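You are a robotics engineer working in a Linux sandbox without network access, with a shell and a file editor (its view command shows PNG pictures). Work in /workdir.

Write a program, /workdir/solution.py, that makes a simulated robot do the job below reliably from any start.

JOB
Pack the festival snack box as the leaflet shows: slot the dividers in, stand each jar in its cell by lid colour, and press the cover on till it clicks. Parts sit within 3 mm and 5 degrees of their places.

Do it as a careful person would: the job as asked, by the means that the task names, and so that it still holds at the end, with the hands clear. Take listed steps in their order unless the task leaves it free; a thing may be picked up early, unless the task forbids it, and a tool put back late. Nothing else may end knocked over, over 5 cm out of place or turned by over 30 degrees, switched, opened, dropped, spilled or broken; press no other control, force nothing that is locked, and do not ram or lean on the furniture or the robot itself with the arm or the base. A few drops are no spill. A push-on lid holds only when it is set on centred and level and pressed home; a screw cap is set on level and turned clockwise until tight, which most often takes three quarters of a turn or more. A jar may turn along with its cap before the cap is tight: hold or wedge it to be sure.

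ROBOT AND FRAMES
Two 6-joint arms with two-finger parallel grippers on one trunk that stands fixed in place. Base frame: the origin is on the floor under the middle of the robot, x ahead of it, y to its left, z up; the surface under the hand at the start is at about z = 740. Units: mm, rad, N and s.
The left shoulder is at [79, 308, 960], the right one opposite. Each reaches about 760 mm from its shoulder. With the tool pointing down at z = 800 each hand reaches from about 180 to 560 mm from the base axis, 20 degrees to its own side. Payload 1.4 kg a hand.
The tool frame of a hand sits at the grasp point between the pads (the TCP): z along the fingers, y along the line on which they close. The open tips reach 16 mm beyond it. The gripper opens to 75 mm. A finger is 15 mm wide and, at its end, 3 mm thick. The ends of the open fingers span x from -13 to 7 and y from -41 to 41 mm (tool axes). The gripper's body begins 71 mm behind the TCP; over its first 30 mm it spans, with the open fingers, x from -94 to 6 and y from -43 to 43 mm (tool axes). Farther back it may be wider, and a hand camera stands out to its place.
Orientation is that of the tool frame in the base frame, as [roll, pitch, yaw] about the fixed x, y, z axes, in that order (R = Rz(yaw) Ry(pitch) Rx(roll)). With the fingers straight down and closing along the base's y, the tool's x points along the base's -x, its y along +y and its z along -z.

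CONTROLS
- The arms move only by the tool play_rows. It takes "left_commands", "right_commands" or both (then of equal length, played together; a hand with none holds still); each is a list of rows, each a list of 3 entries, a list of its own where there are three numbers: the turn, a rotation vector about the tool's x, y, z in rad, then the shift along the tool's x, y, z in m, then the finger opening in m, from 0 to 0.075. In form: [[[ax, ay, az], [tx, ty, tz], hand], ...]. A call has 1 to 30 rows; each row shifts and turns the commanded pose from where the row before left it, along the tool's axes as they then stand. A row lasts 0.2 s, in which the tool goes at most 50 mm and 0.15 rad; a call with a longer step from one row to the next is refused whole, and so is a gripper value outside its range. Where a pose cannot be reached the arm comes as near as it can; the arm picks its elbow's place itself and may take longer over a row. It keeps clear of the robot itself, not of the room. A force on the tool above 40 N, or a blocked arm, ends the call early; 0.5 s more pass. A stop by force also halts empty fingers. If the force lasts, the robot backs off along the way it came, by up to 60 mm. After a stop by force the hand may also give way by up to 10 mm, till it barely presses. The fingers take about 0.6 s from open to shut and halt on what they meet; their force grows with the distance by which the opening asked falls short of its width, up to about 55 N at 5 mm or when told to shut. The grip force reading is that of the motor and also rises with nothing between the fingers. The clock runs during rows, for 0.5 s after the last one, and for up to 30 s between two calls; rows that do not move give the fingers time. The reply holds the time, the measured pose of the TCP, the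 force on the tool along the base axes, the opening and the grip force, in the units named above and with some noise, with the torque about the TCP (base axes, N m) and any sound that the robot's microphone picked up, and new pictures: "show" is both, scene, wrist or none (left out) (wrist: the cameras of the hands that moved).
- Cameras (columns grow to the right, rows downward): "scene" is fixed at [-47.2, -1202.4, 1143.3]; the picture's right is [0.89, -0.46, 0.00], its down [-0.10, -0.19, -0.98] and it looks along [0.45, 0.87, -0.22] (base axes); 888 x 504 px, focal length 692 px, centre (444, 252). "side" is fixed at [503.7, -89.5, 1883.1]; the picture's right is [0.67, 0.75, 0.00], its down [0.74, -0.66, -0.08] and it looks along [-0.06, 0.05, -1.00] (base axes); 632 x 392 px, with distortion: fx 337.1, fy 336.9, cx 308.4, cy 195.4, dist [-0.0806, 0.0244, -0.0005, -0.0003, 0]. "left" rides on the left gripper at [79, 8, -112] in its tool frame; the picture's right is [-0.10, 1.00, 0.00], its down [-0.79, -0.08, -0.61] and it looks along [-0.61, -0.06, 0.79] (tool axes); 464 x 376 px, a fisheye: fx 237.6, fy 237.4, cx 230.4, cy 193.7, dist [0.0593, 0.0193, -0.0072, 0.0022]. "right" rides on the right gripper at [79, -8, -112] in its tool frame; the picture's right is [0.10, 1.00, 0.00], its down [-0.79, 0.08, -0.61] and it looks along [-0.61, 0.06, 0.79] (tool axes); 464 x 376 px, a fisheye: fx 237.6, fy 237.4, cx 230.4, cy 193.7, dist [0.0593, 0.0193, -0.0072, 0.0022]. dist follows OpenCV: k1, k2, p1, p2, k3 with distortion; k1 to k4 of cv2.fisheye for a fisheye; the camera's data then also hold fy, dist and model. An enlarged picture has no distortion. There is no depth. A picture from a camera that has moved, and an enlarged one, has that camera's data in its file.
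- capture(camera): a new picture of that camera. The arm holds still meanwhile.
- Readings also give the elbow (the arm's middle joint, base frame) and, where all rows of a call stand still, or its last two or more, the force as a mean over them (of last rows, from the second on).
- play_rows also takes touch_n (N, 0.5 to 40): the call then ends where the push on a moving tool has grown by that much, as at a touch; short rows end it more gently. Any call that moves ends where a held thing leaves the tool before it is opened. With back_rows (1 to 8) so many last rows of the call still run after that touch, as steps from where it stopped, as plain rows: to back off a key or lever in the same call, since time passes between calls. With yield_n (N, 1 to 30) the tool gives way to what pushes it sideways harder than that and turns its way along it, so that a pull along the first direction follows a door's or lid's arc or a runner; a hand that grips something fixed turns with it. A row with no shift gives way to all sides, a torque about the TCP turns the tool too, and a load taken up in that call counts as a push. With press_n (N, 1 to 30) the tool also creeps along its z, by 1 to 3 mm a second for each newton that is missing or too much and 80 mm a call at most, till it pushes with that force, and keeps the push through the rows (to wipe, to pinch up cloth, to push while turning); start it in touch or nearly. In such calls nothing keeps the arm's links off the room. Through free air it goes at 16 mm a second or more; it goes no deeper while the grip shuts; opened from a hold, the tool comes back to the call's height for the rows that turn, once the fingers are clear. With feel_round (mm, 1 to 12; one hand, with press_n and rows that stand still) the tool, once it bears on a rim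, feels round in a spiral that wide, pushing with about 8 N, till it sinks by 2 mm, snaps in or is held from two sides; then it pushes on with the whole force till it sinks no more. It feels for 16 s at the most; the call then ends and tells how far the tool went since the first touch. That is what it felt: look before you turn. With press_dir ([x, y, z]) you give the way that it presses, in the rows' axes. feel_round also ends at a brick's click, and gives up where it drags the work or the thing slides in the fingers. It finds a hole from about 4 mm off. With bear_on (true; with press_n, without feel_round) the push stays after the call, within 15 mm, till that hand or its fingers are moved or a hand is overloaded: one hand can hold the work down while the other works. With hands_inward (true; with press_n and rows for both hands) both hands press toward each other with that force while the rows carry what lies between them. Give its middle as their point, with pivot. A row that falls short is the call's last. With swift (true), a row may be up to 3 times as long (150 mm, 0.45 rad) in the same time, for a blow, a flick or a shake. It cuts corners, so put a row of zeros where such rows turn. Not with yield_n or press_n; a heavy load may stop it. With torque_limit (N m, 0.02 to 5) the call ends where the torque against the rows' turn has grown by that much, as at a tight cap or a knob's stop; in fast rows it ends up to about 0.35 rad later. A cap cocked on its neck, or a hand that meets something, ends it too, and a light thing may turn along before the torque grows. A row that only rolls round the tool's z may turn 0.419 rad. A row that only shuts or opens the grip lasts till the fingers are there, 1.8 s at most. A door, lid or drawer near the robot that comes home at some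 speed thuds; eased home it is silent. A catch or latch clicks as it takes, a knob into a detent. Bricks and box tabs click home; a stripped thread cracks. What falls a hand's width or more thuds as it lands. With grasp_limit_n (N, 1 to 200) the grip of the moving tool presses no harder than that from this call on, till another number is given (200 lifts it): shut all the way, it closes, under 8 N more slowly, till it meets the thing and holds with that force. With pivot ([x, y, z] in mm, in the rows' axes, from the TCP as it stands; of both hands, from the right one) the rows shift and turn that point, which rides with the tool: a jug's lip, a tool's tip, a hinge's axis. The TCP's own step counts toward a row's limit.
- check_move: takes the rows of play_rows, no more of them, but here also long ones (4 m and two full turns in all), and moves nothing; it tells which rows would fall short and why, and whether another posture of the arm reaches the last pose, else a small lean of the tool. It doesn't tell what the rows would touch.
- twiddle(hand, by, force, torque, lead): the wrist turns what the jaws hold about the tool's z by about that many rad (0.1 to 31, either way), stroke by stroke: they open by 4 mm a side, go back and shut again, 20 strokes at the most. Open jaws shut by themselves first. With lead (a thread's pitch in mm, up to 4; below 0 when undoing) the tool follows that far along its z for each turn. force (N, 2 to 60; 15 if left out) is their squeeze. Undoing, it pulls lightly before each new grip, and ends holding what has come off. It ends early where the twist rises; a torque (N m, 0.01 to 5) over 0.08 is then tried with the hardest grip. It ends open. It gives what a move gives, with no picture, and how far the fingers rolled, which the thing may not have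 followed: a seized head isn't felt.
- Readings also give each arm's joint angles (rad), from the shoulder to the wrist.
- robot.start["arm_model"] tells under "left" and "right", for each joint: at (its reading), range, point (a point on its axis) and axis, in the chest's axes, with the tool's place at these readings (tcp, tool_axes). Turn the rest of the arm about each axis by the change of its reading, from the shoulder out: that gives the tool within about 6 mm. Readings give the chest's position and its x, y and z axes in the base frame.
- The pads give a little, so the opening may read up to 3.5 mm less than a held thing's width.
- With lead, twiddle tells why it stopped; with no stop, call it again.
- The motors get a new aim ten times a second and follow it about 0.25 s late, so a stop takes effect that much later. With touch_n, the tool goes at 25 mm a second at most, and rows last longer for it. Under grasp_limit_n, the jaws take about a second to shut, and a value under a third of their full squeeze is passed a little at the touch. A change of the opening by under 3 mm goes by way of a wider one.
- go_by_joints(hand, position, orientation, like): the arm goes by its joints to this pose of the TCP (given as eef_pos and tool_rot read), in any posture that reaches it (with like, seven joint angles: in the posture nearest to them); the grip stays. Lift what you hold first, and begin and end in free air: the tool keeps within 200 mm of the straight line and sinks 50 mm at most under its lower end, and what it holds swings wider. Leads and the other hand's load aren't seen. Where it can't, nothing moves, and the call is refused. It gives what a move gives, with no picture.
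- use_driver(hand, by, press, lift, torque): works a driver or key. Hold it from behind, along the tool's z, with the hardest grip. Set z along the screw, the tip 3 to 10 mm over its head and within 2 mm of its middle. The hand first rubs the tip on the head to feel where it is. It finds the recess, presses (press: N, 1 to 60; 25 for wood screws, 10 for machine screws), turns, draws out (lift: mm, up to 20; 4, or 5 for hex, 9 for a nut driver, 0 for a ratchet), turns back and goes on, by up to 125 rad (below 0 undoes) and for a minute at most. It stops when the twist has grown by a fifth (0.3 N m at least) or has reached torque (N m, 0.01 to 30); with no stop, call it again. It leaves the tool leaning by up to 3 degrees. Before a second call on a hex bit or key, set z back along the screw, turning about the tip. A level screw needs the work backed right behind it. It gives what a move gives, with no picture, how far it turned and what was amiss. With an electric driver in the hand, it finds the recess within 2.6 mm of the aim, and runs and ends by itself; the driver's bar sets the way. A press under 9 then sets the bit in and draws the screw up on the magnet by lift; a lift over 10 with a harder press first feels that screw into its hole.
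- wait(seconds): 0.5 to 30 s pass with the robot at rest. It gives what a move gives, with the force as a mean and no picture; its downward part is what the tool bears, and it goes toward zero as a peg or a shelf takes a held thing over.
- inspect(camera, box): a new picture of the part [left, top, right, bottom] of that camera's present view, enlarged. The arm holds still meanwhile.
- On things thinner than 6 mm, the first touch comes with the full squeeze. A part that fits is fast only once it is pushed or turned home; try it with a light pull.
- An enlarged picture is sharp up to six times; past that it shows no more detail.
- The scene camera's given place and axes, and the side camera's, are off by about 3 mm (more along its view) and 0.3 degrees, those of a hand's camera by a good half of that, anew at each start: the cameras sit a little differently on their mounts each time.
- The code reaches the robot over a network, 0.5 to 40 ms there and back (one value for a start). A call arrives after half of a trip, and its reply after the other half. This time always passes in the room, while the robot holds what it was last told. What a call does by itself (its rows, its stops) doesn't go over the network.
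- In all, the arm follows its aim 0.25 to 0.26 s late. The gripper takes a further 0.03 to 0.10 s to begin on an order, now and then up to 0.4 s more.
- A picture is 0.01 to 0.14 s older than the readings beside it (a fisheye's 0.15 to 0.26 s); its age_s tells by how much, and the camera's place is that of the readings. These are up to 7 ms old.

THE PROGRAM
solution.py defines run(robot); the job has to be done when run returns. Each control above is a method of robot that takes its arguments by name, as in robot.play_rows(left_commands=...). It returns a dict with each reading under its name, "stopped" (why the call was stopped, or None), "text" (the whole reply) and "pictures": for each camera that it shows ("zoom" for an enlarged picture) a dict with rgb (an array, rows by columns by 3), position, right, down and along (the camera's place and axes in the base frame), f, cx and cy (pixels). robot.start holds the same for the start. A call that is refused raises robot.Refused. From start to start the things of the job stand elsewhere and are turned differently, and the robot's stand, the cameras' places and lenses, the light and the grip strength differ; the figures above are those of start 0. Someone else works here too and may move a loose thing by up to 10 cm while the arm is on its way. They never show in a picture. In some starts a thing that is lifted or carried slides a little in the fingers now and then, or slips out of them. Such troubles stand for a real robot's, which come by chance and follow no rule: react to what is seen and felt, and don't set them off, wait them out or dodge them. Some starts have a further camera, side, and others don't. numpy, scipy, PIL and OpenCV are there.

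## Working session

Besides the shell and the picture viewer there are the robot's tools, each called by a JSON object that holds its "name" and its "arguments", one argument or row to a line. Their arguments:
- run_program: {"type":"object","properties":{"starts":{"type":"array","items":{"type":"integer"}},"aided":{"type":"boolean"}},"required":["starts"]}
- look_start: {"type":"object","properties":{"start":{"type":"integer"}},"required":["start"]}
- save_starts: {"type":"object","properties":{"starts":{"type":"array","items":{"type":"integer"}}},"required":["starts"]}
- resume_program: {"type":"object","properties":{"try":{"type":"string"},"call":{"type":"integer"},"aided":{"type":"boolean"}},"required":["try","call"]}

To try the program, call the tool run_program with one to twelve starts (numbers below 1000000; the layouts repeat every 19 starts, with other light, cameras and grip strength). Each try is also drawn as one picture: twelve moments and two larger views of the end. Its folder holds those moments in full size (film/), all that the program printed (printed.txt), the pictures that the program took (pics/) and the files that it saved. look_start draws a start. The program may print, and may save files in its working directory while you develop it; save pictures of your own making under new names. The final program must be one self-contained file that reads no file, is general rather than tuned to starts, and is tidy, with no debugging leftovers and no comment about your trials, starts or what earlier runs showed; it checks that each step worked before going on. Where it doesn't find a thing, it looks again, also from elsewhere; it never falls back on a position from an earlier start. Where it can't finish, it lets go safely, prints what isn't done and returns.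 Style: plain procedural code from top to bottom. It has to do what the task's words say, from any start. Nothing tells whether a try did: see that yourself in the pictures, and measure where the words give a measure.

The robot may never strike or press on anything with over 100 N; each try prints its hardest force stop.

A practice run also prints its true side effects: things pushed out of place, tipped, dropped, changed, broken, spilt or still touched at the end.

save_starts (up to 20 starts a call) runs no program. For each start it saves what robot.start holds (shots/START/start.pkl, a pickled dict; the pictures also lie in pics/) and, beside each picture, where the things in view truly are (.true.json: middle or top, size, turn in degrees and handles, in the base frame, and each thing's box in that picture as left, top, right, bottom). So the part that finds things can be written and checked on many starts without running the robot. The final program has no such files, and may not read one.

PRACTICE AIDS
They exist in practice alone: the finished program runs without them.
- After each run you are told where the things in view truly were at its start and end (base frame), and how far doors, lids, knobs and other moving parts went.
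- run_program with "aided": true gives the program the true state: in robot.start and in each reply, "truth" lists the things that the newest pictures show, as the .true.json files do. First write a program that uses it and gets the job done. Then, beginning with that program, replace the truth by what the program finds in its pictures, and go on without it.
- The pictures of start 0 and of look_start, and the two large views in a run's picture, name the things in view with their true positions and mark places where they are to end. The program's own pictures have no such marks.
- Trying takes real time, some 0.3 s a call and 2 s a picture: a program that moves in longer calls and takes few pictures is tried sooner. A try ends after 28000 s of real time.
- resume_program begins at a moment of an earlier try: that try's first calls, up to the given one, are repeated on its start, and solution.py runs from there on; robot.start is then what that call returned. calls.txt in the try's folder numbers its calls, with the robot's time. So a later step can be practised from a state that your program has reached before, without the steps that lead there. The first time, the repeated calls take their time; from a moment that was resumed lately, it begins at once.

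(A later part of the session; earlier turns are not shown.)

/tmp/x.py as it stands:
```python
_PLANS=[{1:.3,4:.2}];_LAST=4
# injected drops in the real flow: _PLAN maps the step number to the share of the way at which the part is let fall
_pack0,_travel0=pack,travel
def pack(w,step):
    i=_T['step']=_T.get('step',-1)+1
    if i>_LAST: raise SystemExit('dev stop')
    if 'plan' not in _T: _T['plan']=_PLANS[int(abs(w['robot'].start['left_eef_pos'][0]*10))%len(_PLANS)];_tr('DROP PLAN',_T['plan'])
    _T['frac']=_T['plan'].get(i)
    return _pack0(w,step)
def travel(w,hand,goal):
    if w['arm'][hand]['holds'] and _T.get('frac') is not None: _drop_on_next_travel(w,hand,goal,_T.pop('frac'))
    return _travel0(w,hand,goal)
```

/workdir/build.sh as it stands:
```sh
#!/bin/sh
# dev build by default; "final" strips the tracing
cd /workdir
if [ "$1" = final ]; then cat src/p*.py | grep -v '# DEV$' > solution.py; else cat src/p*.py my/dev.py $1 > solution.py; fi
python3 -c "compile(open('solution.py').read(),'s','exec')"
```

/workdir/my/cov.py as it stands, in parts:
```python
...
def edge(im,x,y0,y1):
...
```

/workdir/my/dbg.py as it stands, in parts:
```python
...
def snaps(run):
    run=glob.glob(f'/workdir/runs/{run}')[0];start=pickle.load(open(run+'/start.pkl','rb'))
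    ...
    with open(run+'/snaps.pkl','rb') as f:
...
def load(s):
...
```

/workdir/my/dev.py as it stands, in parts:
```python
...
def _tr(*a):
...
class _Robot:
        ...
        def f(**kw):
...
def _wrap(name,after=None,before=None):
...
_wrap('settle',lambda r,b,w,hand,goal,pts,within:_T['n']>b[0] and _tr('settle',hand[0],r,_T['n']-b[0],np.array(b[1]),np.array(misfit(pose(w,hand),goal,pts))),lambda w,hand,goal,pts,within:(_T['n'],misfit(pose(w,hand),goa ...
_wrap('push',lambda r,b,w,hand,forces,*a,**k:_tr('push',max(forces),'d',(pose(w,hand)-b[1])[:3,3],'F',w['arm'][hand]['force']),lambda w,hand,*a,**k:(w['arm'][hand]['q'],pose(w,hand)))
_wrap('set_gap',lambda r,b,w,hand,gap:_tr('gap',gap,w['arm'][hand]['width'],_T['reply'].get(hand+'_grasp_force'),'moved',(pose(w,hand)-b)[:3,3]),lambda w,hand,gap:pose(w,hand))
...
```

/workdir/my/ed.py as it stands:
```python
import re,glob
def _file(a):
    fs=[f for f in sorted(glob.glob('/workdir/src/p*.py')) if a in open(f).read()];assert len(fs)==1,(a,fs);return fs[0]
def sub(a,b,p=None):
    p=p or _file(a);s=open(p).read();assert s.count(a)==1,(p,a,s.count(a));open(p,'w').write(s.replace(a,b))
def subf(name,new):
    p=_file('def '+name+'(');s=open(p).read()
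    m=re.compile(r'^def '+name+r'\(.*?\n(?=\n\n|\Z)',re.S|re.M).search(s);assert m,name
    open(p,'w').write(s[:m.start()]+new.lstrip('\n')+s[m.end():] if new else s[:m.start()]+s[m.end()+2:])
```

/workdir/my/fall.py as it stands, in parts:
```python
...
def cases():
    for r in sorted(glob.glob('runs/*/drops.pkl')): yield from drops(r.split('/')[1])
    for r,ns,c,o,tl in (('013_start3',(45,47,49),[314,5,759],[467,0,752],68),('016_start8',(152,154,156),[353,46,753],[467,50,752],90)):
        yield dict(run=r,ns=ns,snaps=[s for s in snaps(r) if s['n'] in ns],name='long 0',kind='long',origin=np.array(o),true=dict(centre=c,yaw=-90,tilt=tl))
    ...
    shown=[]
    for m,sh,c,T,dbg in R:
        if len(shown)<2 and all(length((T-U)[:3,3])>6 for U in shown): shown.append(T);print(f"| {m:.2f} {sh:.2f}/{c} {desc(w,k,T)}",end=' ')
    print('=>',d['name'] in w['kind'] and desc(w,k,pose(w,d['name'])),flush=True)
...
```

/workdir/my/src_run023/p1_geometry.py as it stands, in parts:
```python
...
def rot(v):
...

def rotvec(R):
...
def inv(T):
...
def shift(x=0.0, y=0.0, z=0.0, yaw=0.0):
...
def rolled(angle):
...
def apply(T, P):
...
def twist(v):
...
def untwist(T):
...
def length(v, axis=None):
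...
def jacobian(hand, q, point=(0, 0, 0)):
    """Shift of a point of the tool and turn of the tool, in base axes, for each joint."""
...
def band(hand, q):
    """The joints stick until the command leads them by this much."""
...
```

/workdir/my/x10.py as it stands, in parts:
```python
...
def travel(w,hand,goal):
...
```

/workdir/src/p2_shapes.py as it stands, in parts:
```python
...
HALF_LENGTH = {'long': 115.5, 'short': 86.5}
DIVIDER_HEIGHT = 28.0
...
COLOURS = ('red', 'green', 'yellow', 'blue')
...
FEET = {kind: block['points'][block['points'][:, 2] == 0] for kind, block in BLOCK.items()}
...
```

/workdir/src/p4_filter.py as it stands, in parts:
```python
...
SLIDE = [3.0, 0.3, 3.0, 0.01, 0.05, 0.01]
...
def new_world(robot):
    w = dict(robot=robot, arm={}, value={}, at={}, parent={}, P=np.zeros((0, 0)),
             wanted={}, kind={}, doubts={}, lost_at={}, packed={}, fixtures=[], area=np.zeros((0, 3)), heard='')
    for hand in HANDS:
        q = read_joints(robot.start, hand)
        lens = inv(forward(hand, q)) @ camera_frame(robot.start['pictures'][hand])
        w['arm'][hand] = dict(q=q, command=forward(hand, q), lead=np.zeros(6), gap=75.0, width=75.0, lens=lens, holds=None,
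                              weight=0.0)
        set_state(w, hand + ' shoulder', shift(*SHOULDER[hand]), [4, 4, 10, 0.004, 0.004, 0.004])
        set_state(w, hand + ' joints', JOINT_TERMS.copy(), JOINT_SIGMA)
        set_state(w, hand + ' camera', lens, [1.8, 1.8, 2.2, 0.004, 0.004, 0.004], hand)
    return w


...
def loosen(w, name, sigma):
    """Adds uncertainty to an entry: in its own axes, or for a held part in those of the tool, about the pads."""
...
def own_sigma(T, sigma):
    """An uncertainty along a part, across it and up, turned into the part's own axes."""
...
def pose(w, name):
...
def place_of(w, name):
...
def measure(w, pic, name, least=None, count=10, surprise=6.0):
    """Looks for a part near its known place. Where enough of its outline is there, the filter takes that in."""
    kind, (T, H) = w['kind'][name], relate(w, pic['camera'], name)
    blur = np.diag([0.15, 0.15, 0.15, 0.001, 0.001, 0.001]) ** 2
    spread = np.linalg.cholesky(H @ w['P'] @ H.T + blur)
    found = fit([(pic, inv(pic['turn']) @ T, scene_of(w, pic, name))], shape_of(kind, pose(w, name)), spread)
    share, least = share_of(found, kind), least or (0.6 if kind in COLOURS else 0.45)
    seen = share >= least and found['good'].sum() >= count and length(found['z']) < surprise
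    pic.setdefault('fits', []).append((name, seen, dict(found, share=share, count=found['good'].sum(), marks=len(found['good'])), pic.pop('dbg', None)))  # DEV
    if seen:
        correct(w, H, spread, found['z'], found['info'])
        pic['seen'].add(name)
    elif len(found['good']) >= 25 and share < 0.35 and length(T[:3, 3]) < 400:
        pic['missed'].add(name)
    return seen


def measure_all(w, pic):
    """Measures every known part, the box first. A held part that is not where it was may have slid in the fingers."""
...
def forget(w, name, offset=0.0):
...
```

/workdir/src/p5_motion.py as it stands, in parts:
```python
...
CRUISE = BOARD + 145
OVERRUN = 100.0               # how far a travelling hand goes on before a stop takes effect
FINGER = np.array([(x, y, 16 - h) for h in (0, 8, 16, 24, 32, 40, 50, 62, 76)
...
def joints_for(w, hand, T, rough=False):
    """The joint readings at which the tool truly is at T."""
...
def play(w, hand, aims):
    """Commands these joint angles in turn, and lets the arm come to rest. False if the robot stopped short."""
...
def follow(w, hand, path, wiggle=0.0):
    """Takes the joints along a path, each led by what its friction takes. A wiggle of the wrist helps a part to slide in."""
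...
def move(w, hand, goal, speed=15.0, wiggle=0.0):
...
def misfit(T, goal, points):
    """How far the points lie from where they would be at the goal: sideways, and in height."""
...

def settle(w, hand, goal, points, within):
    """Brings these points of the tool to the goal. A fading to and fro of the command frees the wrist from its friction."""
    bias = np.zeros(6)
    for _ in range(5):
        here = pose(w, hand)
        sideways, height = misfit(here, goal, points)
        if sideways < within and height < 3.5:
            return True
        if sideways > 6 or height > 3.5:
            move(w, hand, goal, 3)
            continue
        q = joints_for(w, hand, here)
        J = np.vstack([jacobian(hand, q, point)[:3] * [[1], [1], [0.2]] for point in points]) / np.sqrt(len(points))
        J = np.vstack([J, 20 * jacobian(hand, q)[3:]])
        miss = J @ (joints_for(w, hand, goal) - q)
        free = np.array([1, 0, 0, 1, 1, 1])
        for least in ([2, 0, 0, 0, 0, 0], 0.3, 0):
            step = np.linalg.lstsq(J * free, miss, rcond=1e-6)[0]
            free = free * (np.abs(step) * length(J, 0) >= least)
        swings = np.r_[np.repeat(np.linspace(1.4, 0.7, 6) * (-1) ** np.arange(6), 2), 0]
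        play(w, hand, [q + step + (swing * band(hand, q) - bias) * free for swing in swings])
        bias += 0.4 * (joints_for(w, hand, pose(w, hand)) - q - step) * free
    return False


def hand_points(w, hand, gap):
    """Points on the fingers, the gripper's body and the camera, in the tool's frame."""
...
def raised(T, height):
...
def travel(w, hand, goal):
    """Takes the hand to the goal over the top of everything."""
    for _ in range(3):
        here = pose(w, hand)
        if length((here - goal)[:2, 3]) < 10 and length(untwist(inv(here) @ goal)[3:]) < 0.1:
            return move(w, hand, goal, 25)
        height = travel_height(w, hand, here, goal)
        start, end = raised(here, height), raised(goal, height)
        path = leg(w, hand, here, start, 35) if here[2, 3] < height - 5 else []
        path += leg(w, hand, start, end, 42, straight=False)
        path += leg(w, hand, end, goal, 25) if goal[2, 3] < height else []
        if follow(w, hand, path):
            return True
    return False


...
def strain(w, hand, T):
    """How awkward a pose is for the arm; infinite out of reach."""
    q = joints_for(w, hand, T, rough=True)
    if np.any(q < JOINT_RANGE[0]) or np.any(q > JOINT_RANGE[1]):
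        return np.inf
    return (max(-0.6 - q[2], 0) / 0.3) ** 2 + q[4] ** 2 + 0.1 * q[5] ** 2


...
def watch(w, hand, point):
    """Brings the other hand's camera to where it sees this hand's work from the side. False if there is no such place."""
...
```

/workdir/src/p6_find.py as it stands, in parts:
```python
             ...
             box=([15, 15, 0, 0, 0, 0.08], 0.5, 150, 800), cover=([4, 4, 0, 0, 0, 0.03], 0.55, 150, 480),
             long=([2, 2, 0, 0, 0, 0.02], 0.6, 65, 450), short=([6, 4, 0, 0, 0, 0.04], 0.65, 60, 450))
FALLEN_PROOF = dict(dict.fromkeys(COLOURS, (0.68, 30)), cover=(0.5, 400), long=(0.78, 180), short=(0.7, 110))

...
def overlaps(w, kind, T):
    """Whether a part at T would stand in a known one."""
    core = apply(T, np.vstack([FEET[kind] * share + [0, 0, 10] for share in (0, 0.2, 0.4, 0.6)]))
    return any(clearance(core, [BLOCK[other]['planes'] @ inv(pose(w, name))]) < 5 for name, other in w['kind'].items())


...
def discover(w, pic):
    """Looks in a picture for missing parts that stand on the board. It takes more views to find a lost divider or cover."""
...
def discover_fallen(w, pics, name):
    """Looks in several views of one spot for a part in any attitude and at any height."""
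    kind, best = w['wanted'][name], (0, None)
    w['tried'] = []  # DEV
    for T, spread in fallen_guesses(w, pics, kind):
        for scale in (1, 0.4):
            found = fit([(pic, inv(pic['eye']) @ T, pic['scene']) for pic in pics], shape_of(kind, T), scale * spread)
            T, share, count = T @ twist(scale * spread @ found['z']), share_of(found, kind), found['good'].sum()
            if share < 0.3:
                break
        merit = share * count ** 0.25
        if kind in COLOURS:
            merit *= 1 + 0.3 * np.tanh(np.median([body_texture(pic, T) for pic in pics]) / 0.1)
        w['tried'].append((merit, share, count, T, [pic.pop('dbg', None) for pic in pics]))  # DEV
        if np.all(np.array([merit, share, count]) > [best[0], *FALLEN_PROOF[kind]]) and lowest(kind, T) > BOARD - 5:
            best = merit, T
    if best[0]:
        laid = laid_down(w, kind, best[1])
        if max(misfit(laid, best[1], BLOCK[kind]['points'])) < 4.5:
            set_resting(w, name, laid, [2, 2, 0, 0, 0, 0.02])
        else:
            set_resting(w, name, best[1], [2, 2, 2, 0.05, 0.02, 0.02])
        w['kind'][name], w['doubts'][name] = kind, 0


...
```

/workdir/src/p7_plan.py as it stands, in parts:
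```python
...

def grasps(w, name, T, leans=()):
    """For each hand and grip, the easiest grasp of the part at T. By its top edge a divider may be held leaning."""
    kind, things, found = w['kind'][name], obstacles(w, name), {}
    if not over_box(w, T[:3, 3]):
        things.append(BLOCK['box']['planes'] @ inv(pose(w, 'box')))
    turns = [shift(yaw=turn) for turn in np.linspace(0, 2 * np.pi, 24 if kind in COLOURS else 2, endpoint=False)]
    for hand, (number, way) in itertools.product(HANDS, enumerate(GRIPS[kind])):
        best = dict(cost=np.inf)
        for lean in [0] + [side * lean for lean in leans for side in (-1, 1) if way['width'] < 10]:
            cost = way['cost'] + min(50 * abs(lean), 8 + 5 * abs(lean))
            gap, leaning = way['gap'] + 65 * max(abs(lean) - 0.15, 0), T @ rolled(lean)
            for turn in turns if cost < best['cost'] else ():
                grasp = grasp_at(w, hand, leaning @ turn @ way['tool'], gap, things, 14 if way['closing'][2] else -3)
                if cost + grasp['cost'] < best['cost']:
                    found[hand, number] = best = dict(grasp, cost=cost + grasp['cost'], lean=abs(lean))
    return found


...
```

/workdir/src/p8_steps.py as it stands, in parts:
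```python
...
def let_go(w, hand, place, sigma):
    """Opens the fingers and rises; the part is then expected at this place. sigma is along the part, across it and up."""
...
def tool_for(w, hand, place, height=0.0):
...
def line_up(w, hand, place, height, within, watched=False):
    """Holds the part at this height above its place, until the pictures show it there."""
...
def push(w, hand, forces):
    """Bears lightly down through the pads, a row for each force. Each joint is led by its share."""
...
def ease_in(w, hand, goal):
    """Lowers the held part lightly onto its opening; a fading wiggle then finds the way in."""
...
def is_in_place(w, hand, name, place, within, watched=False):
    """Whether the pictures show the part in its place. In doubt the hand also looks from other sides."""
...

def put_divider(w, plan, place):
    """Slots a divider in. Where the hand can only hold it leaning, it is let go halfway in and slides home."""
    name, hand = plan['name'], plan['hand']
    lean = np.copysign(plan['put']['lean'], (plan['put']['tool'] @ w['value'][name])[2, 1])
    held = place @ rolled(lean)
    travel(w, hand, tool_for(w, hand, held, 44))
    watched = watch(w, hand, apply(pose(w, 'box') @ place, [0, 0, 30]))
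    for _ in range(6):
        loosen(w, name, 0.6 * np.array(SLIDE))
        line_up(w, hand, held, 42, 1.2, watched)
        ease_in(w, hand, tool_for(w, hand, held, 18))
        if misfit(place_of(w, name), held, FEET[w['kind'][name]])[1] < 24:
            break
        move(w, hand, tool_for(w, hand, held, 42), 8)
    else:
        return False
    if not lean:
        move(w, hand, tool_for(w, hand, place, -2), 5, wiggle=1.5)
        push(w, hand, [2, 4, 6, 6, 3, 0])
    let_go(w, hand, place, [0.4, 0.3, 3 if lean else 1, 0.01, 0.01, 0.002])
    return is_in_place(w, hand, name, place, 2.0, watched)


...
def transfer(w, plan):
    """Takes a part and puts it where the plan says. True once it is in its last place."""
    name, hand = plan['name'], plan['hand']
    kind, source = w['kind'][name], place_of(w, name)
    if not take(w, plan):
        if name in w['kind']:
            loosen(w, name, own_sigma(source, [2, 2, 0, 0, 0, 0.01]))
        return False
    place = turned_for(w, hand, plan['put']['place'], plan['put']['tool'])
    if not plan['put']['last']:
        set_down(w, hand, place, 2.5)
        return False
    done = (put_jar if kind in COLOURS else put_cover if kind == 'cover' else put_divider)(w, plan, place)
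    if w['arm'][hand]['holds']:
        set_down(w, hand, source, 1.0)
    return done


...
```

```bash
cd /workdir; cat > /tmp/e.py <<'EOF'
exec(open('/workdir/my/ed.py').read())
subf('share_of','''
def share_of(found, kind, whole=False):
    """The share of the marks that lie on an edge. A divider looks alike all along, so no quarter of it may be amiss."""
    share = found['good'].sum() / max(len(found['good']), 1)
    if kind not in HALF_LENGTH:
        return share
    quarter = np.digitize(found['marks'][:, 0] / HALF_LENGTH[kind], [-0.5, 0, 0.5])
    good, visible = np.bincount(quarter, found['good'], 4), np.bincount(quarter, None, 4)
    return min(share, 1.7 * np.min(good / np.maximum(visible, 20) if whole else (good + 3) / (visible + 3)))
''')
sub("share, least = share_of(found, kind), least or","share, least = share_of(found, kind, least is not None), least or")
sub("found['z']), share_of(found, kind), found['good'].sum()","found['z']), share_of(found, kind, True), found['good'].sum()")
sub("    elif len(found['good']) >= 25 and share","    elif len(found['good']) >= (25 if kind in COLOURS else 80) and share")
sub("w['tried'].append((merit, share, count, T, [pic.pop('dbg', None) for pic in pics]))","w['tried'].append((merit, share, count, T, [pic.pop('dbg', None) for pic in pics], found))")
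sub("for m,sh,c,T,dbg in R:","for m,sh,c,T,dbg,f in R:\n        z=f['marks'][:,2];ac=(z>1)&(z<27)&(abs(z-14)>.1)",'/workdir/my/fall.py')
sub("{sh:.2f}/{c} ","{sh:.2f}/{c} a{f['good'][ac].sum()}/{ac.sum()} ",'/workdir/my/fall.py')
sub("len(shown)<2","len(shown)<3",'/workdir/my/fall.py')
sub("[467,50,752],90)):","[467,50,752],90),('025_start24',(88,90,92),[588,210,790],[567,150,752],0),('025_start24',(94,96,98),[392,150,766],[567,150,752],0),('025_start24',(130,132,134),[392,150,766],[567,150,752],0)):",'/workdir/my/fall.py')
EOF
python3 /tmp/e.py; (python3 my/fall.py 45 46 47 44 0 > /tmp/f1 2>&1 & python3 my/fall.py 11 21 38 43 > /tmp/f2 2>&1; wait; cat /tmp/f1 /tmp/f2 | sed 's/\. / /g; s/  */ /g')
```

```text
0 start1 long TRUE [-177 -5 10.] y-77 t90 39 s | 3.98 0.98/277 a50/56 [-177 -5 11.] y-77 t88 | 3.37 0.85/244 a26/61 [-177 -5 11.] y-77 t91 | 3.27 0.90/179 a10/31 [-124 -2 4.] y-90 t70 => [-177 -5 11.] y-77 t88
44 start8 long TRUE [-114 -4 1] y-90 t90 33 s | 3.92 0.97/266 a66/73 [-113 -5 1.] y-91 t87 | 3.34 0.86/232 a46/82 [-113 -5 1.] y-91 t94 | 2.86 0.76/204 a31/77 [-122 -5 5.] y-90 t75 => [-113 -5 1.] y-91 t90
45 start24 long TRUE [21 60 38] y-90 t0 35 s | 3.31 0.74/409 a39/71 [21 58 38.] y92 t10 | 2.87 0.66/352 a14/67 [20 67 41.] y92 t10 | 2.39 0.60/258 a33/50 [23 64 50.] y88 t33 => False
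46 start24 long TRUE [-175 0 14] y-90 t0 32 s | 3.32 0.73/417 a51/76 [-173 -0 15.] y-88 t6 | 3.09 0.79/234 a9/68 [-208 -6 5.] y-88 t64 | 2.95 0.79/195 a27/75 [-100 -3 11.] y-88 t32 => [-208 -6 5.] y-88 t64
47 start24 long TRUE [-175 0 14] y-90 t0 30 s | 2.36 0.65/172 a4/52 [-200 -148 3.] y-88 t69 | 1.91 0.53/167 a6/50 [-199 -142 -0.] y-88 t100 | 1.66 0.59/62 a12/35 [31 58 28.] y86 t17 => False
11 start12 long TRUE [-172 -2 23.] y-90 t0 40 s | 4.26 0.91/480 a72/77 [-172 -2 24.] y-90 t0 | 3.41 0.77/374 a35/69 [-165 1 25.] y-90 t30 | 2.22 0.54/279 a21/62 [-201 22 68.] y90 t8 => [-172 -2 24.] y-90 t0
21 start18 long TRUE [-165 -5 14.] y-90 t0 34 s | 4.18 0.88/512 a68/83 [-166 -5 14.] y89 t9 | 3.99 0.88/426 a52/68 [-161 -5 14.] y89 t10 | 3.32 0.82/266 a8/23 [-132 3 17.] y89 t23 => [-166 -5 14.] y89 t0
38 start3 long TRUE [-116 14 1.] y-90 t90 36 s | 3.99 0.99/261 a62/64 [-116 14 2.] y89 t91 | 3.25 0.84/226 a34/68 [-116 14 2.] y89 t88 | 3.09 0.71/362 a18/61 [-170 -15 23.] y89 t0 => [-116 14 2.] y89 t90
43 start3 long TRUE [-153 5 7] y-90 t68 33 s | 4.15 0.94/383 a58/76 [-153 6 6.] y-91 t68 | 3.73 0.86/352 a31/72 [-153 6 6.] y-91 t111 | 3.41 0.88/231 a45/69 [-154 6 11.] y-92 t98 => [-153 6 6.] y-91 t68
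```

```bash
cd /workdir; cat > /tmp/e.py <<'EOF'
exec(open('/workdir/my/ed.py').read())
subf('share_of','''
def share_of(found, kind, whole=False):
    """The share of the marks that lie on an edge.

    A divider looks alike all along, so no quarter of it may be amiss. To be seen whole it must show them all, and its notches.
    """
    good, (x, _, z) = found['good'], found['marks'].T
    share = good.sum() / max(len(good), 1)
    if kind not in HALF_LENGTH:
        return share
    groups = [good[np.digitize(x / HALF_LENGTH[kind], [-0.5, 0, 0.5]) == quarter] for quarter in range(4)]
    if whole:
        upright_edges = good[np.abs(z[:, None] - [0, DIVIDER_HEIGHT / 2, DIVIDER_HEIGHT]).min(1) > 0.5]
        return min(share, *(1.5 * group.sum() / max(len(group), 15) for group in groups + [upright_edges]))
    return min(share, *(1.7 * (group.sum() + 3) / (len(group) + 3) for group in groups))
''')
sub("long=(0.78, 180), short=(0.7, 110))","long=(0.62, 160), short=(0.62, 100))")
sub("""    core = apply(T, np.vstack([FEET[kind] * share + [0, 0, 10] for share in (0, 0.2, 0.4, 0.6)]))
""","""    shares = np.arange(0, 0.95 if kind in HALF_LENGTH else 0.65, 0.1)
    core = apply(T, np.vstack([FEET[kind] * share + [0, 0, 10] for share in shares]))
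""")
sub("    return (max(-0.6 - q[2], 0) / 0.3) ** 2 + q[4]","    return (max(-0.6 - q[2], 0) / 0.3) ** 2 + (max(-0.82 - q[2], 0) / 0.06) ** 2 + q[4]")
sub("""        start, end = raised(here, height), raised(goal, height)
        path = leg(w, hand, here, start, 35) if here[2, 3] < height - 5 else []
        path += leg(w, hand, start, end, 42, straight=False)
        path += leg(w, hand, end, goal, 25) if goal[2, 3] < height else []
""","""        start, end = raised(here, height), raised(goal, height)
        swing, _, elbow = joints_for(w, hand, goal)[:3]
        if elbow < STRETCHED:
            end = shift(*rot([0, 0, swing]) @ [-0.25 * (end - goal)[2, 3], 0, 0]) @ end
        path = leg(w, hand, here, start, 35) if here[2, 3] < height - 5 else []
        path += leg(w, hand, start, end, 42, straight=False)
        path += leg(w, hand, end, goal, 25, elbow > STRETCHED) if goal[2, 3] < height else []
""")
sub("OVERRUN = 100.0 ","STRETCHED = -0.75             # beyond this elbow angle the hand comes down on an arc, not plumb\nOVERRUN = 100.0 ")
subf('settle','''
def settle(w, hand, goal, points, within):
    """Brings these points of the tool to the goal. A fading to and fro of the command frees the wrist from its friction."""
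    bias = np.zeros(6)
    for _ in range(5):
        here = pose(w, hand)
        sideways, height = misfit(here, goal, points)
        if sideways < within and height < 3.5:
            return True
        q, far = joints_for(w, hand, here), sideways > 6 or height > 3.5
        weights = np.r_[np.tile([1, 1, 1 if far else 0.2], len(points)) / np.sqrt(len(points)), [80 if far else 20] * 3]
        J = weights[:, None] * np.vstack([jacobian(hand, q, point)[:3] for point in points] + [jacobian(hand, q)[3:]])
        miss = weights * np.r_[(apply(goal, points) - apply(here, points)).ravel(), rotvec(goal[:3, :3] @ here[:3, :3].T)]
        if far:
            step = np.linalg.solve(J.T @ J + np.diag([1, 1, 12.0 ** 2, 1, 1, 1]), J.T @ miss)
            follow(w, hand, list(q + step * eased(min(max(sideways, height) / 3, 10))))
            continue
        free = np.array([1, 0, 0, 1, 1, 1])
        for least in ([2, 0, 0, 0, 0, 0], 0.3, 0):
            step = np.linalg.lstsq(J * free, miss, rcond=1e-6)[0]
            free = free * (np.abs(step) * length(J, 0) >= least)
        swings = np.r_[np.repeat(np.linspace(1.4, 0.7, 6) * (-1) ** np.arange(6), 2), 0]
        play(w, hand, [q + step + (swing * band(hand, q) - bias) * free for swing in swings])
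        bias += 0.4 * (joints_for(w, hand, pose(w, hand)) - q - step) * free
    return False
''')
subf('leg','''
def eased(rows):
    """Shares of a way, one a row, that start and end gently; at top speed the way would take so many rows."""
    share = np.linspace(0, 1, int(1.5 * rows) + 4)[1:, None]
    return share ** 2 * (3 - 2 * share)


def leg(w, hand, start, goal, speed, straight=True):
    """Joint angles, one set a row, that take the tool from start to goal. speed: mm a row at the most."""
    way = untwist(inv(start) @ goal)
    share = eased(max(length(way[:3]) / speed, length(way[3:]) / 0.13))
    if straight:
        return [joints_for(w, hand, start @ twist(way * s)) for s in share]
    return list(joints_for(w, hand, start) * (1 - share) + joints_for(w, hand, goal) * share)
''')
subf('put_divider','''
def easiest_lean(w, hand, place):
    return min(np.arange(-5, 6) * 0.03, key=lambda lean: lean_cost(lean) + strain(w, hand, tool_for(w, hand, place @ rolled(lean), 42)))


def put_divider(w, plan, place):
    """Slots a divider in. Where the hand can only hold it leaning, it is let go halfway in and slides home."""
    name, hand = plan['name'], plan['hand']
    travel(w, hand, tool_for(w, hand, place @ rolled(easiest_lean(w, hand, place)), 44))
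    watched = watch(w, hand, apply(pose(w, 'box') @ place, [0, 0, 30]))
    for attempt in range(7):
        lean = easiest_lean(w, hand, place)
        held = place @ rolled(lean)
        loosen(w, name, 0.6 * np.array(SLIDE))
        if line_up(w, hand, held, 42, 1.2 + 0.2 * attempt, watched):
            ease_in(w, hand, tool_for(w, hand, held, 18))
            sideways, height = misfit(place_of(w, name), held, FEET[w['kind'][name]])
            if sideways < 4.5 and height < 24:
                break
            move(w, hand, tool_for(w, hand, held, 42), 8)
    else:
        return False
    if not lean:
        move(w, hand, tool_for(w, hand, place, -2), 5, wiggle=1.5)
        push(w, hand, [2, 4, 6, 6, 3, 0])
    let_go(w, hand, place, [0.4, 0.3, 3 if lean else 1, 0.01, 0.01, 0.002])
    return is_in_place(w, hand, name, place, 2.0, watched)
''')
sub("way['cost'] + min(50 * abs(lean), 8 + 5 * abs(lean))","way['cost'] + lean_cost(lean)")
sub("def grasps(w, name, T, leans=()):","""def lean_cost(lean):
    return min(50 * abs(lean), 8 + 5 * abs(lean))


def grasps(w, name, T, leans=()):""")
sub("""        if name in w['kind']:
            loosen(w, name, own_sigma(source, [2, 2, 0, 0, 0, 0.01]))
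        return False
""","""        w['fumbled'].append(name)
        if name in w['kind']:
            loosen(w, name, own_sigma(source, [2, 2, 0, 0, 0, 0.01]))
            if w['fumbled'].count(name) % 2 == 0:
                forget(w, name)
        return False
""")
sub("doubts={}, lost_at={},","doubts={}, fumbled=[], lost_at={},")
sub("_wrap('push'","_wrap('ease_in',lambda r,b,w,hand,goal:_tr('eased',np.array(misfit(pose(w,hand)@w['value'][w['arm'][hand]['holds']],goal@w['value'][w['arm'][hand]['holds']],FEET[w['kind'][w['arm'][hand]['holds']]])),'J3',round(np.degrees(w['arm'][hand]['q'][2]))))\n_wrap('push'",'/workdir/my/dev.py')
EOF
python3 /tmp/e.py; cat > my/disc.py <<'EOF'
# replays the survey looks of runs: which dividers would be discovered in each picture
exec(open('/workdir/my/dbg.py').read())
for run in sys.argv[1:]:
    n0=[int(l.split()[0]) for l in open(f'runs/{run}/trace.txt') if 'TAKE' in l][0];out=[]
    for s in snaps(run):
        if s['n']>n0: break
        w,pic=load(s)
        if len(w['wanted'])<2: continue
        for n in list(w['kind']):
            if w['kind'][n] in HALF_LENGTH: del w['kind'][n]
        measure_all(w,pic);pic['eye']=pose(w,pic['camera'])@pic['turn'];k=len(pic['fits']);discover(w,pic)
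        sh={n:f['share'] for n,ok,f,d in pic['fits'][k:] if ok}
        out+=[f"{s['n']}:{n[0]}{place_of(w,n)[:2,3].round().astype(int).tolist()}{sh[n]:.2f}" for n in w['kind'] if w['kind'][n] in HALF_LENGTH]
    print(run,*out,flush=True)
EOF
(python3 my/disc.py 025_start24 025_start19 025_start22 023_start0 024_start1 > /tmp/f1 2>&1 & python3 my/disc.py 025_start31 023_start7 024_start18 024_start3 024_start12 > /tmp/f2 2>&1; wait; cat /tmp/f1 /tmp/f2); python3 my/plantest.py 0 1 6 16
```

```text
025_start24 35:l[-174, 1]0.82 35:l[-136, 1]0.79 37:s[-112, 282]0.66 37:s[-147, 282]0.72 37:s[-182, 282]0.98
025_start19 28:l[-173, 1]0.89 28:l[-136, 1]0.79 31:s[-113, 282]0.69 31:s[-148, 282]0.95 31:s[-183, 282]0.99
025_start22 29:l[-174, 0]0.84 29:l[-136, 0]0.81 32:s[-114, 281]0.69 32:s[-150, 281]0.88 32:s[-185, 281]0.98
023_start0 29:l[-173, 1]0.93 29:l[-135, 0]0.87 32:s[-114, 281]0.73 32:s[-149, 282]1.00 32:s[-184, 282]0.99 34:s[-114, 281]0.99 40:s[-115, 281]0.99 40:s[-150, 282]0.69 45:l[-173, 0]0.65 53:l[-173, 0]0.75 53:l[-136, 0]0.89 57:s[-184, 281]0.97 57:s[-149, 281]0.92 57:s[-114, 281]0.67 59:s[-115, 280]0.85 78:l[-174, 0]0.86 78:l[-136, 0]0.73 81:s[-114, 281]0.70 81:s[-149, 281]0.95 81:s[-184, 281]0.99 89:s[-114, 281]0.94 89:s[-149, 281]0.90 89:s[-184, 281]0.80
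024_start1 22:l[-136, 0]0.89 31:l[-174, 1]0.85 31:l[-136, 1]0.83 33:s[-113, 281]0.65 33:s[-148, 281]0.70 33:s[-183, 281]0.96
025_start31 30:l[-174, 1]0.67 30:l[-136, 1]0.73 32:s[-113, 280]0.68 32:s[-148, 280]0.71 32:s[-183, 281]0.89
023_start7 24:l[-137, -1]0.82 33:l[-174, 0]0.84 33:l[-136, 0]0.74 35:s[-113, 281]0.68 35:s[-148, 281]0.93 35:s[-183, 281]0.92
024_start18 19:l[-174, -1]0.91 19:l[-136, -1]0.84 28:l[-174, 1]0.83 28:l[-136, 1]0.69 30:s[-149, 281]0.77 30:s[-184, 281]0.77 32:s[-115, 281]0.72
024_start3 27:l[-174, 1]0.80 27:l[-136, 0]0.85 30:s[-115, 281]0.74 30:s[-150, 280]0.97 30:s[-185, 280]0.99
024_start12 28:l[-174, 0]0.89 28:l[-136, 0]0.70 30:s[-114, 281]0.80 30:s[-149, 281]0.97 30:s[-184, 282]0.96
0 [567.   0.] 7 lo l11.2|lo l2.6|sh l3.8|sh l2.3|sh l1.6|bl r7.2|ye r2.9|gr r2.5|re r2.1|gr r2.7|re l1.7|re r1.2|gr r1.2|re r2.0|gr r1.3|ye r1.0|co l1.6
1 [567. 150.] 12 lo l7.1|lo l0.7|sh l1.0|sh l0.7|sh l0.6|bl l3.6|ye l2.1|gr l1.9|re l2.8|gr l0.7|re l4.9|re r3.2|gr r2.2|re r3.2 l0.2|gr r3.6|ye r2.0|co l0.7
6 [567.  50.] 10 lo l9.2|lo l1.8|sh l2.4|sh l1.6|sh l1.1|bl r1.9 l1.9|ye r4.3|gr r3.0|re r2.4|gr l2.2|re l1.1|re r1.6|gr r1.7|re r2.7|gr r1.9|ye r1.1|co l1.2
16 [567. 100.] 10 lo l7.8|lo l1.1|sh l1.6|sh l1.0|sh l0.7|bl r2.0 l1.9|ye l4.5|gr l2.5|re r3.0|gr l1.4|re l0.7|re r2.3|gr r1.8|re r4.7|gr r2.4|ye r4.3|co l1.0
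```

```bash
cd /workdir; sed -i 's/short=(\[6, 4, 0, 0, 0, 0.04\], 0.65/short=([6, 4, 0, 0, 0, 0.04], 0.6/' src/p6_find.py; echo '_PLANS=[{1:.45,4:.25}];_LAST=4;_T["most"]=5' > /tmp/x.py; cat my/x10.py >> /tmp/x.py; ./build.sh /tmp/x.py
```

```text
(no output)
```

{"name": "run_program", "arguments": {
  "starts": [19,22,31,24],
  "aided": true
}}

```text
start 19: the program ran to its end; ended at 920 s after 179 calls; force stops 0; side effects: none; picture: runs/026_start19/film.png
truly, at the start (base frame, mm): long divider middle [392.0, 0.0, 766.0], turned -90.0 degrees; long divider middle [430.0, 0.0, 766.0], turned -90.0 degrees; short divider middle [382.0, 280.0, 766.0], turned -90.0 degrees; short divider middle [417.0, 280.0, 766.0], turned -90.0 degrees; short divider middle [452.0, 280.0, 766.0], turned -90.0 degrees; boondi jar middle [512.0, -325.0, 778.0], turned -90.0 degrees; laddu jar middle [680.0, -200.0, 778.0], turned 146.0 degrees; murukku jar middle [422.0, -250.0, 778.0], turned -90.0 degrees; chegodi jar middle [602.0, -325.0, 778.0], turned -90.0 degrees; murukku jar middle [512.0, -175.0, 778.0], turned -90.0 degrees; chegodi jar middle [447.0, -407.0, 778.0], turned 117.0 degrees; chegodi jar middle [670.0, -281.0, 778.0], turned -43.0 degrees; murukku jar middle [539.0, -391.0, 778.0], turned 131.0 degrees; chegodi jar middle [422.0, -175.0, 778.0], turned -90.0 degrees; murukku jar middle [697.0, -365.0, 778.0], turned 57.0 degrees; laddu jar middle [422.0, -325.0, 778.0], turned -90.0 degrees
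truly, at the end (base frame, mm): long divider middle [595.0, -1.0, 770.0], turned -90.0 degrees; long divider middle [455.0, -107.0, 753.0], turned -88.0 degrees; short divider middle [382.0, 280.0, 766.0], turned -90.0 degrees; short divider middle [417.0, 280.0, 766.0], turned -90.0 degrees; short divider middle [452.0, 280.0, 766.0], turned -90.0 degrees; boondi jar middle [512.0, -325.0, 778.0], turned -90.0 degrees; laddu jar middle [680.0, -200.0, 778.0], turned 146.0 degrees; murukku jar middle [422.0, -250.0, 778.0], turned -90.0 degrees; chegodi jar middle [602.0, -325.0, 778.0], turned -90.0 degrees; murukku jar middle [512.0, -175.0, 778.0], turned -90.0 degrees; chegodi jar middle [447.0, -407.0, 778.0], turned 117.0 degrees; chegodi jar middle [670.0, -281.0, 778.0], turned -43.0 degrees; murukku jar middle [539.0, -391.0, 778.0], turned 131.0 degrees; chegodi jar middle [421.0, -176.0, 778.0], turned -92.0 degrees; murukku jar middle [697.0, -365.0, 778.0], turned 57.0 degrees; laddu jar middle [422.0, -325.0, 778.0], turned -90.0 degrees
Not done: near long divider; right short divider; middle short divider; left short divider; blue jar in cell 1; yellow jar in cell 2; green jar in cell 3; red jar in cell 4; green jar in cell 5; red jar in cell 6; red jar in cell 7; green jar in cell 8; red jar in cell 9; green jar in cell 10; yellow jar in cell 11; blue jar in cell 12; cover.

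start 22: the program crashed; ended at 477 s after 168 calls; force stops 0; side effects: none; picture: runs/026_start22/film.png
truly, at the start (base frame, mm): long divider middle [292.0, 0.0, 766.0], turned -90.0 degrees; long divider middle [330.0, 0.0, 766.0], turned -90.0 degrees; short divider middle [282.0, 280.0, 766.0], turned -90.0 degrees; short divider middle [317.0, 280.0, 766.0], turned -90.0 degrees; short divider middle [352.0, 280.0, 766.0], turned -90.0 degrees; boondi jar middle [412.0, -325.0, 778.0], turned -90.0 degrees; laddu jar middle [546.0, -171.0, 778.0], turned 176.0 degrees; murukku jar middle [347.0, -242.0, 778.0], turned 1.0 degrees; chegodi jar middle [482.0, -313.0, 778.0], turned -42.0 degrees; murukku jar middle [445.0, -192.0, 778.0], turned 92.0 degrees; chegodi jar middle [264.0, -390.0, 778.0], turned 137.0 degrees; chegodi jar middle [583.0, -267.0, 778.0], turned -72.0 degrees; murukku jar middle [423.0, -428.0, 778.0], turned -118.0 degrees; chegodi jar middle [322.0, -175.0, 778.0], turned -90.0 degrees; murukku jar middle [545.0, -430.0, 778.0], turned -134.0 degrees; laddu jar middle [294.0, -315.0, 778.0], turned 2.0 degrees
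truly, at the end (base frame, mm): long divider middle [496.0, 0.0, 770.0], turned -90.0 degrees; long divider middle [438.0, 0.0, 770.0], turned -90.0 degrees; short divider middle [466.0, 0.0, 770.0], turned 0.0 degrees; short divider middle [466.0, 58.0, 770.0], turned 0.0 degrees; short divider middle [466.0, -58.0, 770.0], turned 0.0 degrees; boondi jar middle [412.0, -325.0, 778.0], turned -90.0 degrees; laddu jar middle [546.0, -171.0, 778.0], turned 176.0 degrees; murukku jar middle [347.0, -242.0, 778.0], turned 1.0 degrees; chegodi jar middle [482.0, -313.0, 778.0], turned -42.0 degrees; murukku jar middle [445.0, -192.0, 778.0], turned 92.0 degrees; chegodi jar middle [264.0, -390.0, 778.0], turned 137.0 degrees; chegodi jar middle [583.0, -267.0, 778.0], turned -72.0 degrees; murukku jar middle [423.0, -428.0, 778.0], turned -118.0 degrees; chegodi jar middle [322.0, -175.0, 778.0], turned -90.0 degrees; murukku jar middle [545.0, -430.0, 778.0], turned -134.0 degrees; laddu jar middle [294.0, -315.0, 778.0], turned 2.0 degrees
dev stop

start 31: the program ran to its end; ended at 351 s after 100 calls; force stops 0; side effects: none; picture: runs/026_start31/film.png
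truly, at the start (base frame, mm): long divider middle [342.0, 50.0, 766.0], turned -90.0 degrees; long divider middle [380.0, 50.0, 766.0], turned -90.0 degrees; short divider middle [332.0, 330.0, 766.0], turned -90.0 degrees; short divider middle [367.0, 330.0, 766.0], turned -90.0 degrees; short divider middle [402.0, 330.0, 766.0], turned -90.0 degrees; boondi jar middle [462.0, -275.0, 778.0], turned -90.0 degrees; laddu jar middle [631.0, -121.0, 778.0], turned -120.0 degrees; murukku jar middle [382.0, -191.0, 778.0], turned 62.0 degrees; chegodi jar middle [624.0, -291.0, 778.0], turned 38.0 degrees; murukku jar middle [462.0, -125.0, 778.0], turned -90.0 degrees; chegodi jar middle [327.0, -353.0, 778.0], turned 101.0 degrees; chegodi jar middle [594.0, -192.0, 778.0], turned 22.0 degrees; murukku jar middle [473.0, -339.0, 778.0], turned 82.0 degrees; chegodi jar middle [372.0, -125.0, 778.0], turned -90.0 degrees; murukku jar middle [598.0, -370.0, 778.0], turned 159.0 degrees; laddu jar middle [404.0, -300.0, 778.0], turned -96.0 degrees
truly, at the end (base frame, mm): long divider middle [548.0, 50.0, 770.0], turned -90.0 degrees; long divider middle [404.0, -11.0, 753.0], turned -89.0 degrees; short divider middle [332.0, 330.0, 766.0], turned -90.0 degrees; short divider middle [367.0, 330.0, 766.0], turned -90.0 degrees; short divider middle [402.0, 330.0, 766.0], turned -90.0 degrees; boondi jar middle [462.0, -275.0, 778.0], turned -90.0 degrees; laddu jar middle [631.0, -121.0, 778.0], turned -120.0 degrees; murukku jar middle [382.0, -191.0, 778.0], turned 62.0 degrees; chegodi jar middle [624.0, -291.0, 778.0], turned 38.0 degrees; murukku jar middle [462.0, -125.0, 778.0], turned -90.0 degrees; chegodi jar middle [327.0, -353.0, 778.0], turned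 101.0 degrees; chegodi jar middle [594.0, -192.0, 778.0], turned 22.0 degrees; murukku jar middle [473.0, -339.0, 778.0], turned 82.0 degrees; chegodi jar middle [371.0, -126.0, 778.0], turned -91.0 degrees; murukku jar middle [598.0, -370.0, 778.0], turned 159.0 degrees; laddu jar middle [404.0, -300.0, 778.0], turned -96.0 degrees
Not done: near long divider; right short divider; middle short divider; left short divider; blue jar in cell 1; yellow jar in cell 2; green jar in cell 3; red jar in cell 4; green jar in cell 5; red jar in cell 6; red jar in cell 7; green jar in cell 8; red jar in cell 9; green jar in cell 10; yellow jar in cell 11; blue jar in cell 12; cover.

start 24: the program ran to its end; ended at 638 s after 143 calls; force stops 0; side effects: none; picture: runs/026_start24/film.png
truly, at the start (base frame, mm): long divider middle [392.0, 150.0, 766.0], turned -90.0 degrees; long divider middle [430.0, 150.0, 766.0], turned -90.0 degrees; short divider middle [382.0, 430.0, 766.0], turned -90.0 degrees; short divider middle [417.0, 430.0, 766.0], turned -90.0 degrees; short divider middle [452.0, 430.0, 766.0], turned -90.0 degrees; boondi jar middle [512.0, -175.0, 778.0], turned -90.0 degrees; laddu jar middle [688.0, -50.0, 778.0], turned -77.0 degrees; murukku jar middle [422.0, -100.0, 778.0], turned -90.0 degrees; chegodi jar middle [602.0, -175.0, 778.0], turned -90.0 degrees; murukku jar middle [531.0, -31.0, 778.0], turned 10.0 degrees; chegodi jar middle [409.0, -267.0, 778.0], turned -163.0 degrees; chegodi jar middle [693.0, -138.0, 778.0], turned -102.0 degrees; murukku jar middle [512.0, -250.0, 778.0], turned -90.0 degrees; chegodi jar middle [422.0, -25.0, 778.0], turned -90.0 degrees; murukku jar middle [624.0, -269.0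, 778.0], turned -167.0 degrees; laddu jar middle [445.0, -163.0, 778.0], turned 176.0 degrees
truly, at the end (base frame, mm): long divider middle [596.0, 149.0, 770.0], turned -90.0 degrees; long divider middle [455.0, 28.0, 753.0], turned -88.0 degrees; short divider middle [382.0, 430.0, 766.0], turned -90.0 degrees; short divider middle [417.0, 430.0, 766.0], turned -90.0 degrees; short divider middle [452.0, 430.0, 766.0], turned -90.0 degrees; boondi jar middle [512.0, -175.0, 778.0], turned -90.0 degrees; laddu jar middle [688.0, -50.0, 778.0], turned -77.0 degrees; murukku jar middle [422.0, -100.0, 778.0], turned -90.0 degrees; chegodi jar middle [602.0, -175.0, 778.0], turned -90.0 degrees; murukku jar middle [531.0, -31.0, 778.0], turned 10.0 degrees; chegodi jar middle [409.0, -267.0, 778.0], turned -163.0 degrees; chegodi jar middle [693.0, -138.0, 778.0], turned -102.0 degrees; murukku jar middle [512.0, -250.0, 778.0], turned -90.0 degrees; chegodi jar middle [421.0, -26.0, 778.0], turned -91.0 degrees; murukku jar middle [624.0, -269.0, 778.0], turned -167.0 degrees; laddu jar middle [445.0, -163.0, 778.0], turned 176.0 degrees
Not done: near long divider; right short divider; middle short divider; left short divider; blue jar in cell 1; yellow jar in cell 2; green jar in cell 3; red jar in cell 4; green jar in cell 5; red jar in cell 6; red jar in cell 7; green jar in cell 8; red jar in cell 9; green jar in cell 10; yellow jar in cell 11; blue jar in cell 12; cover.
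```

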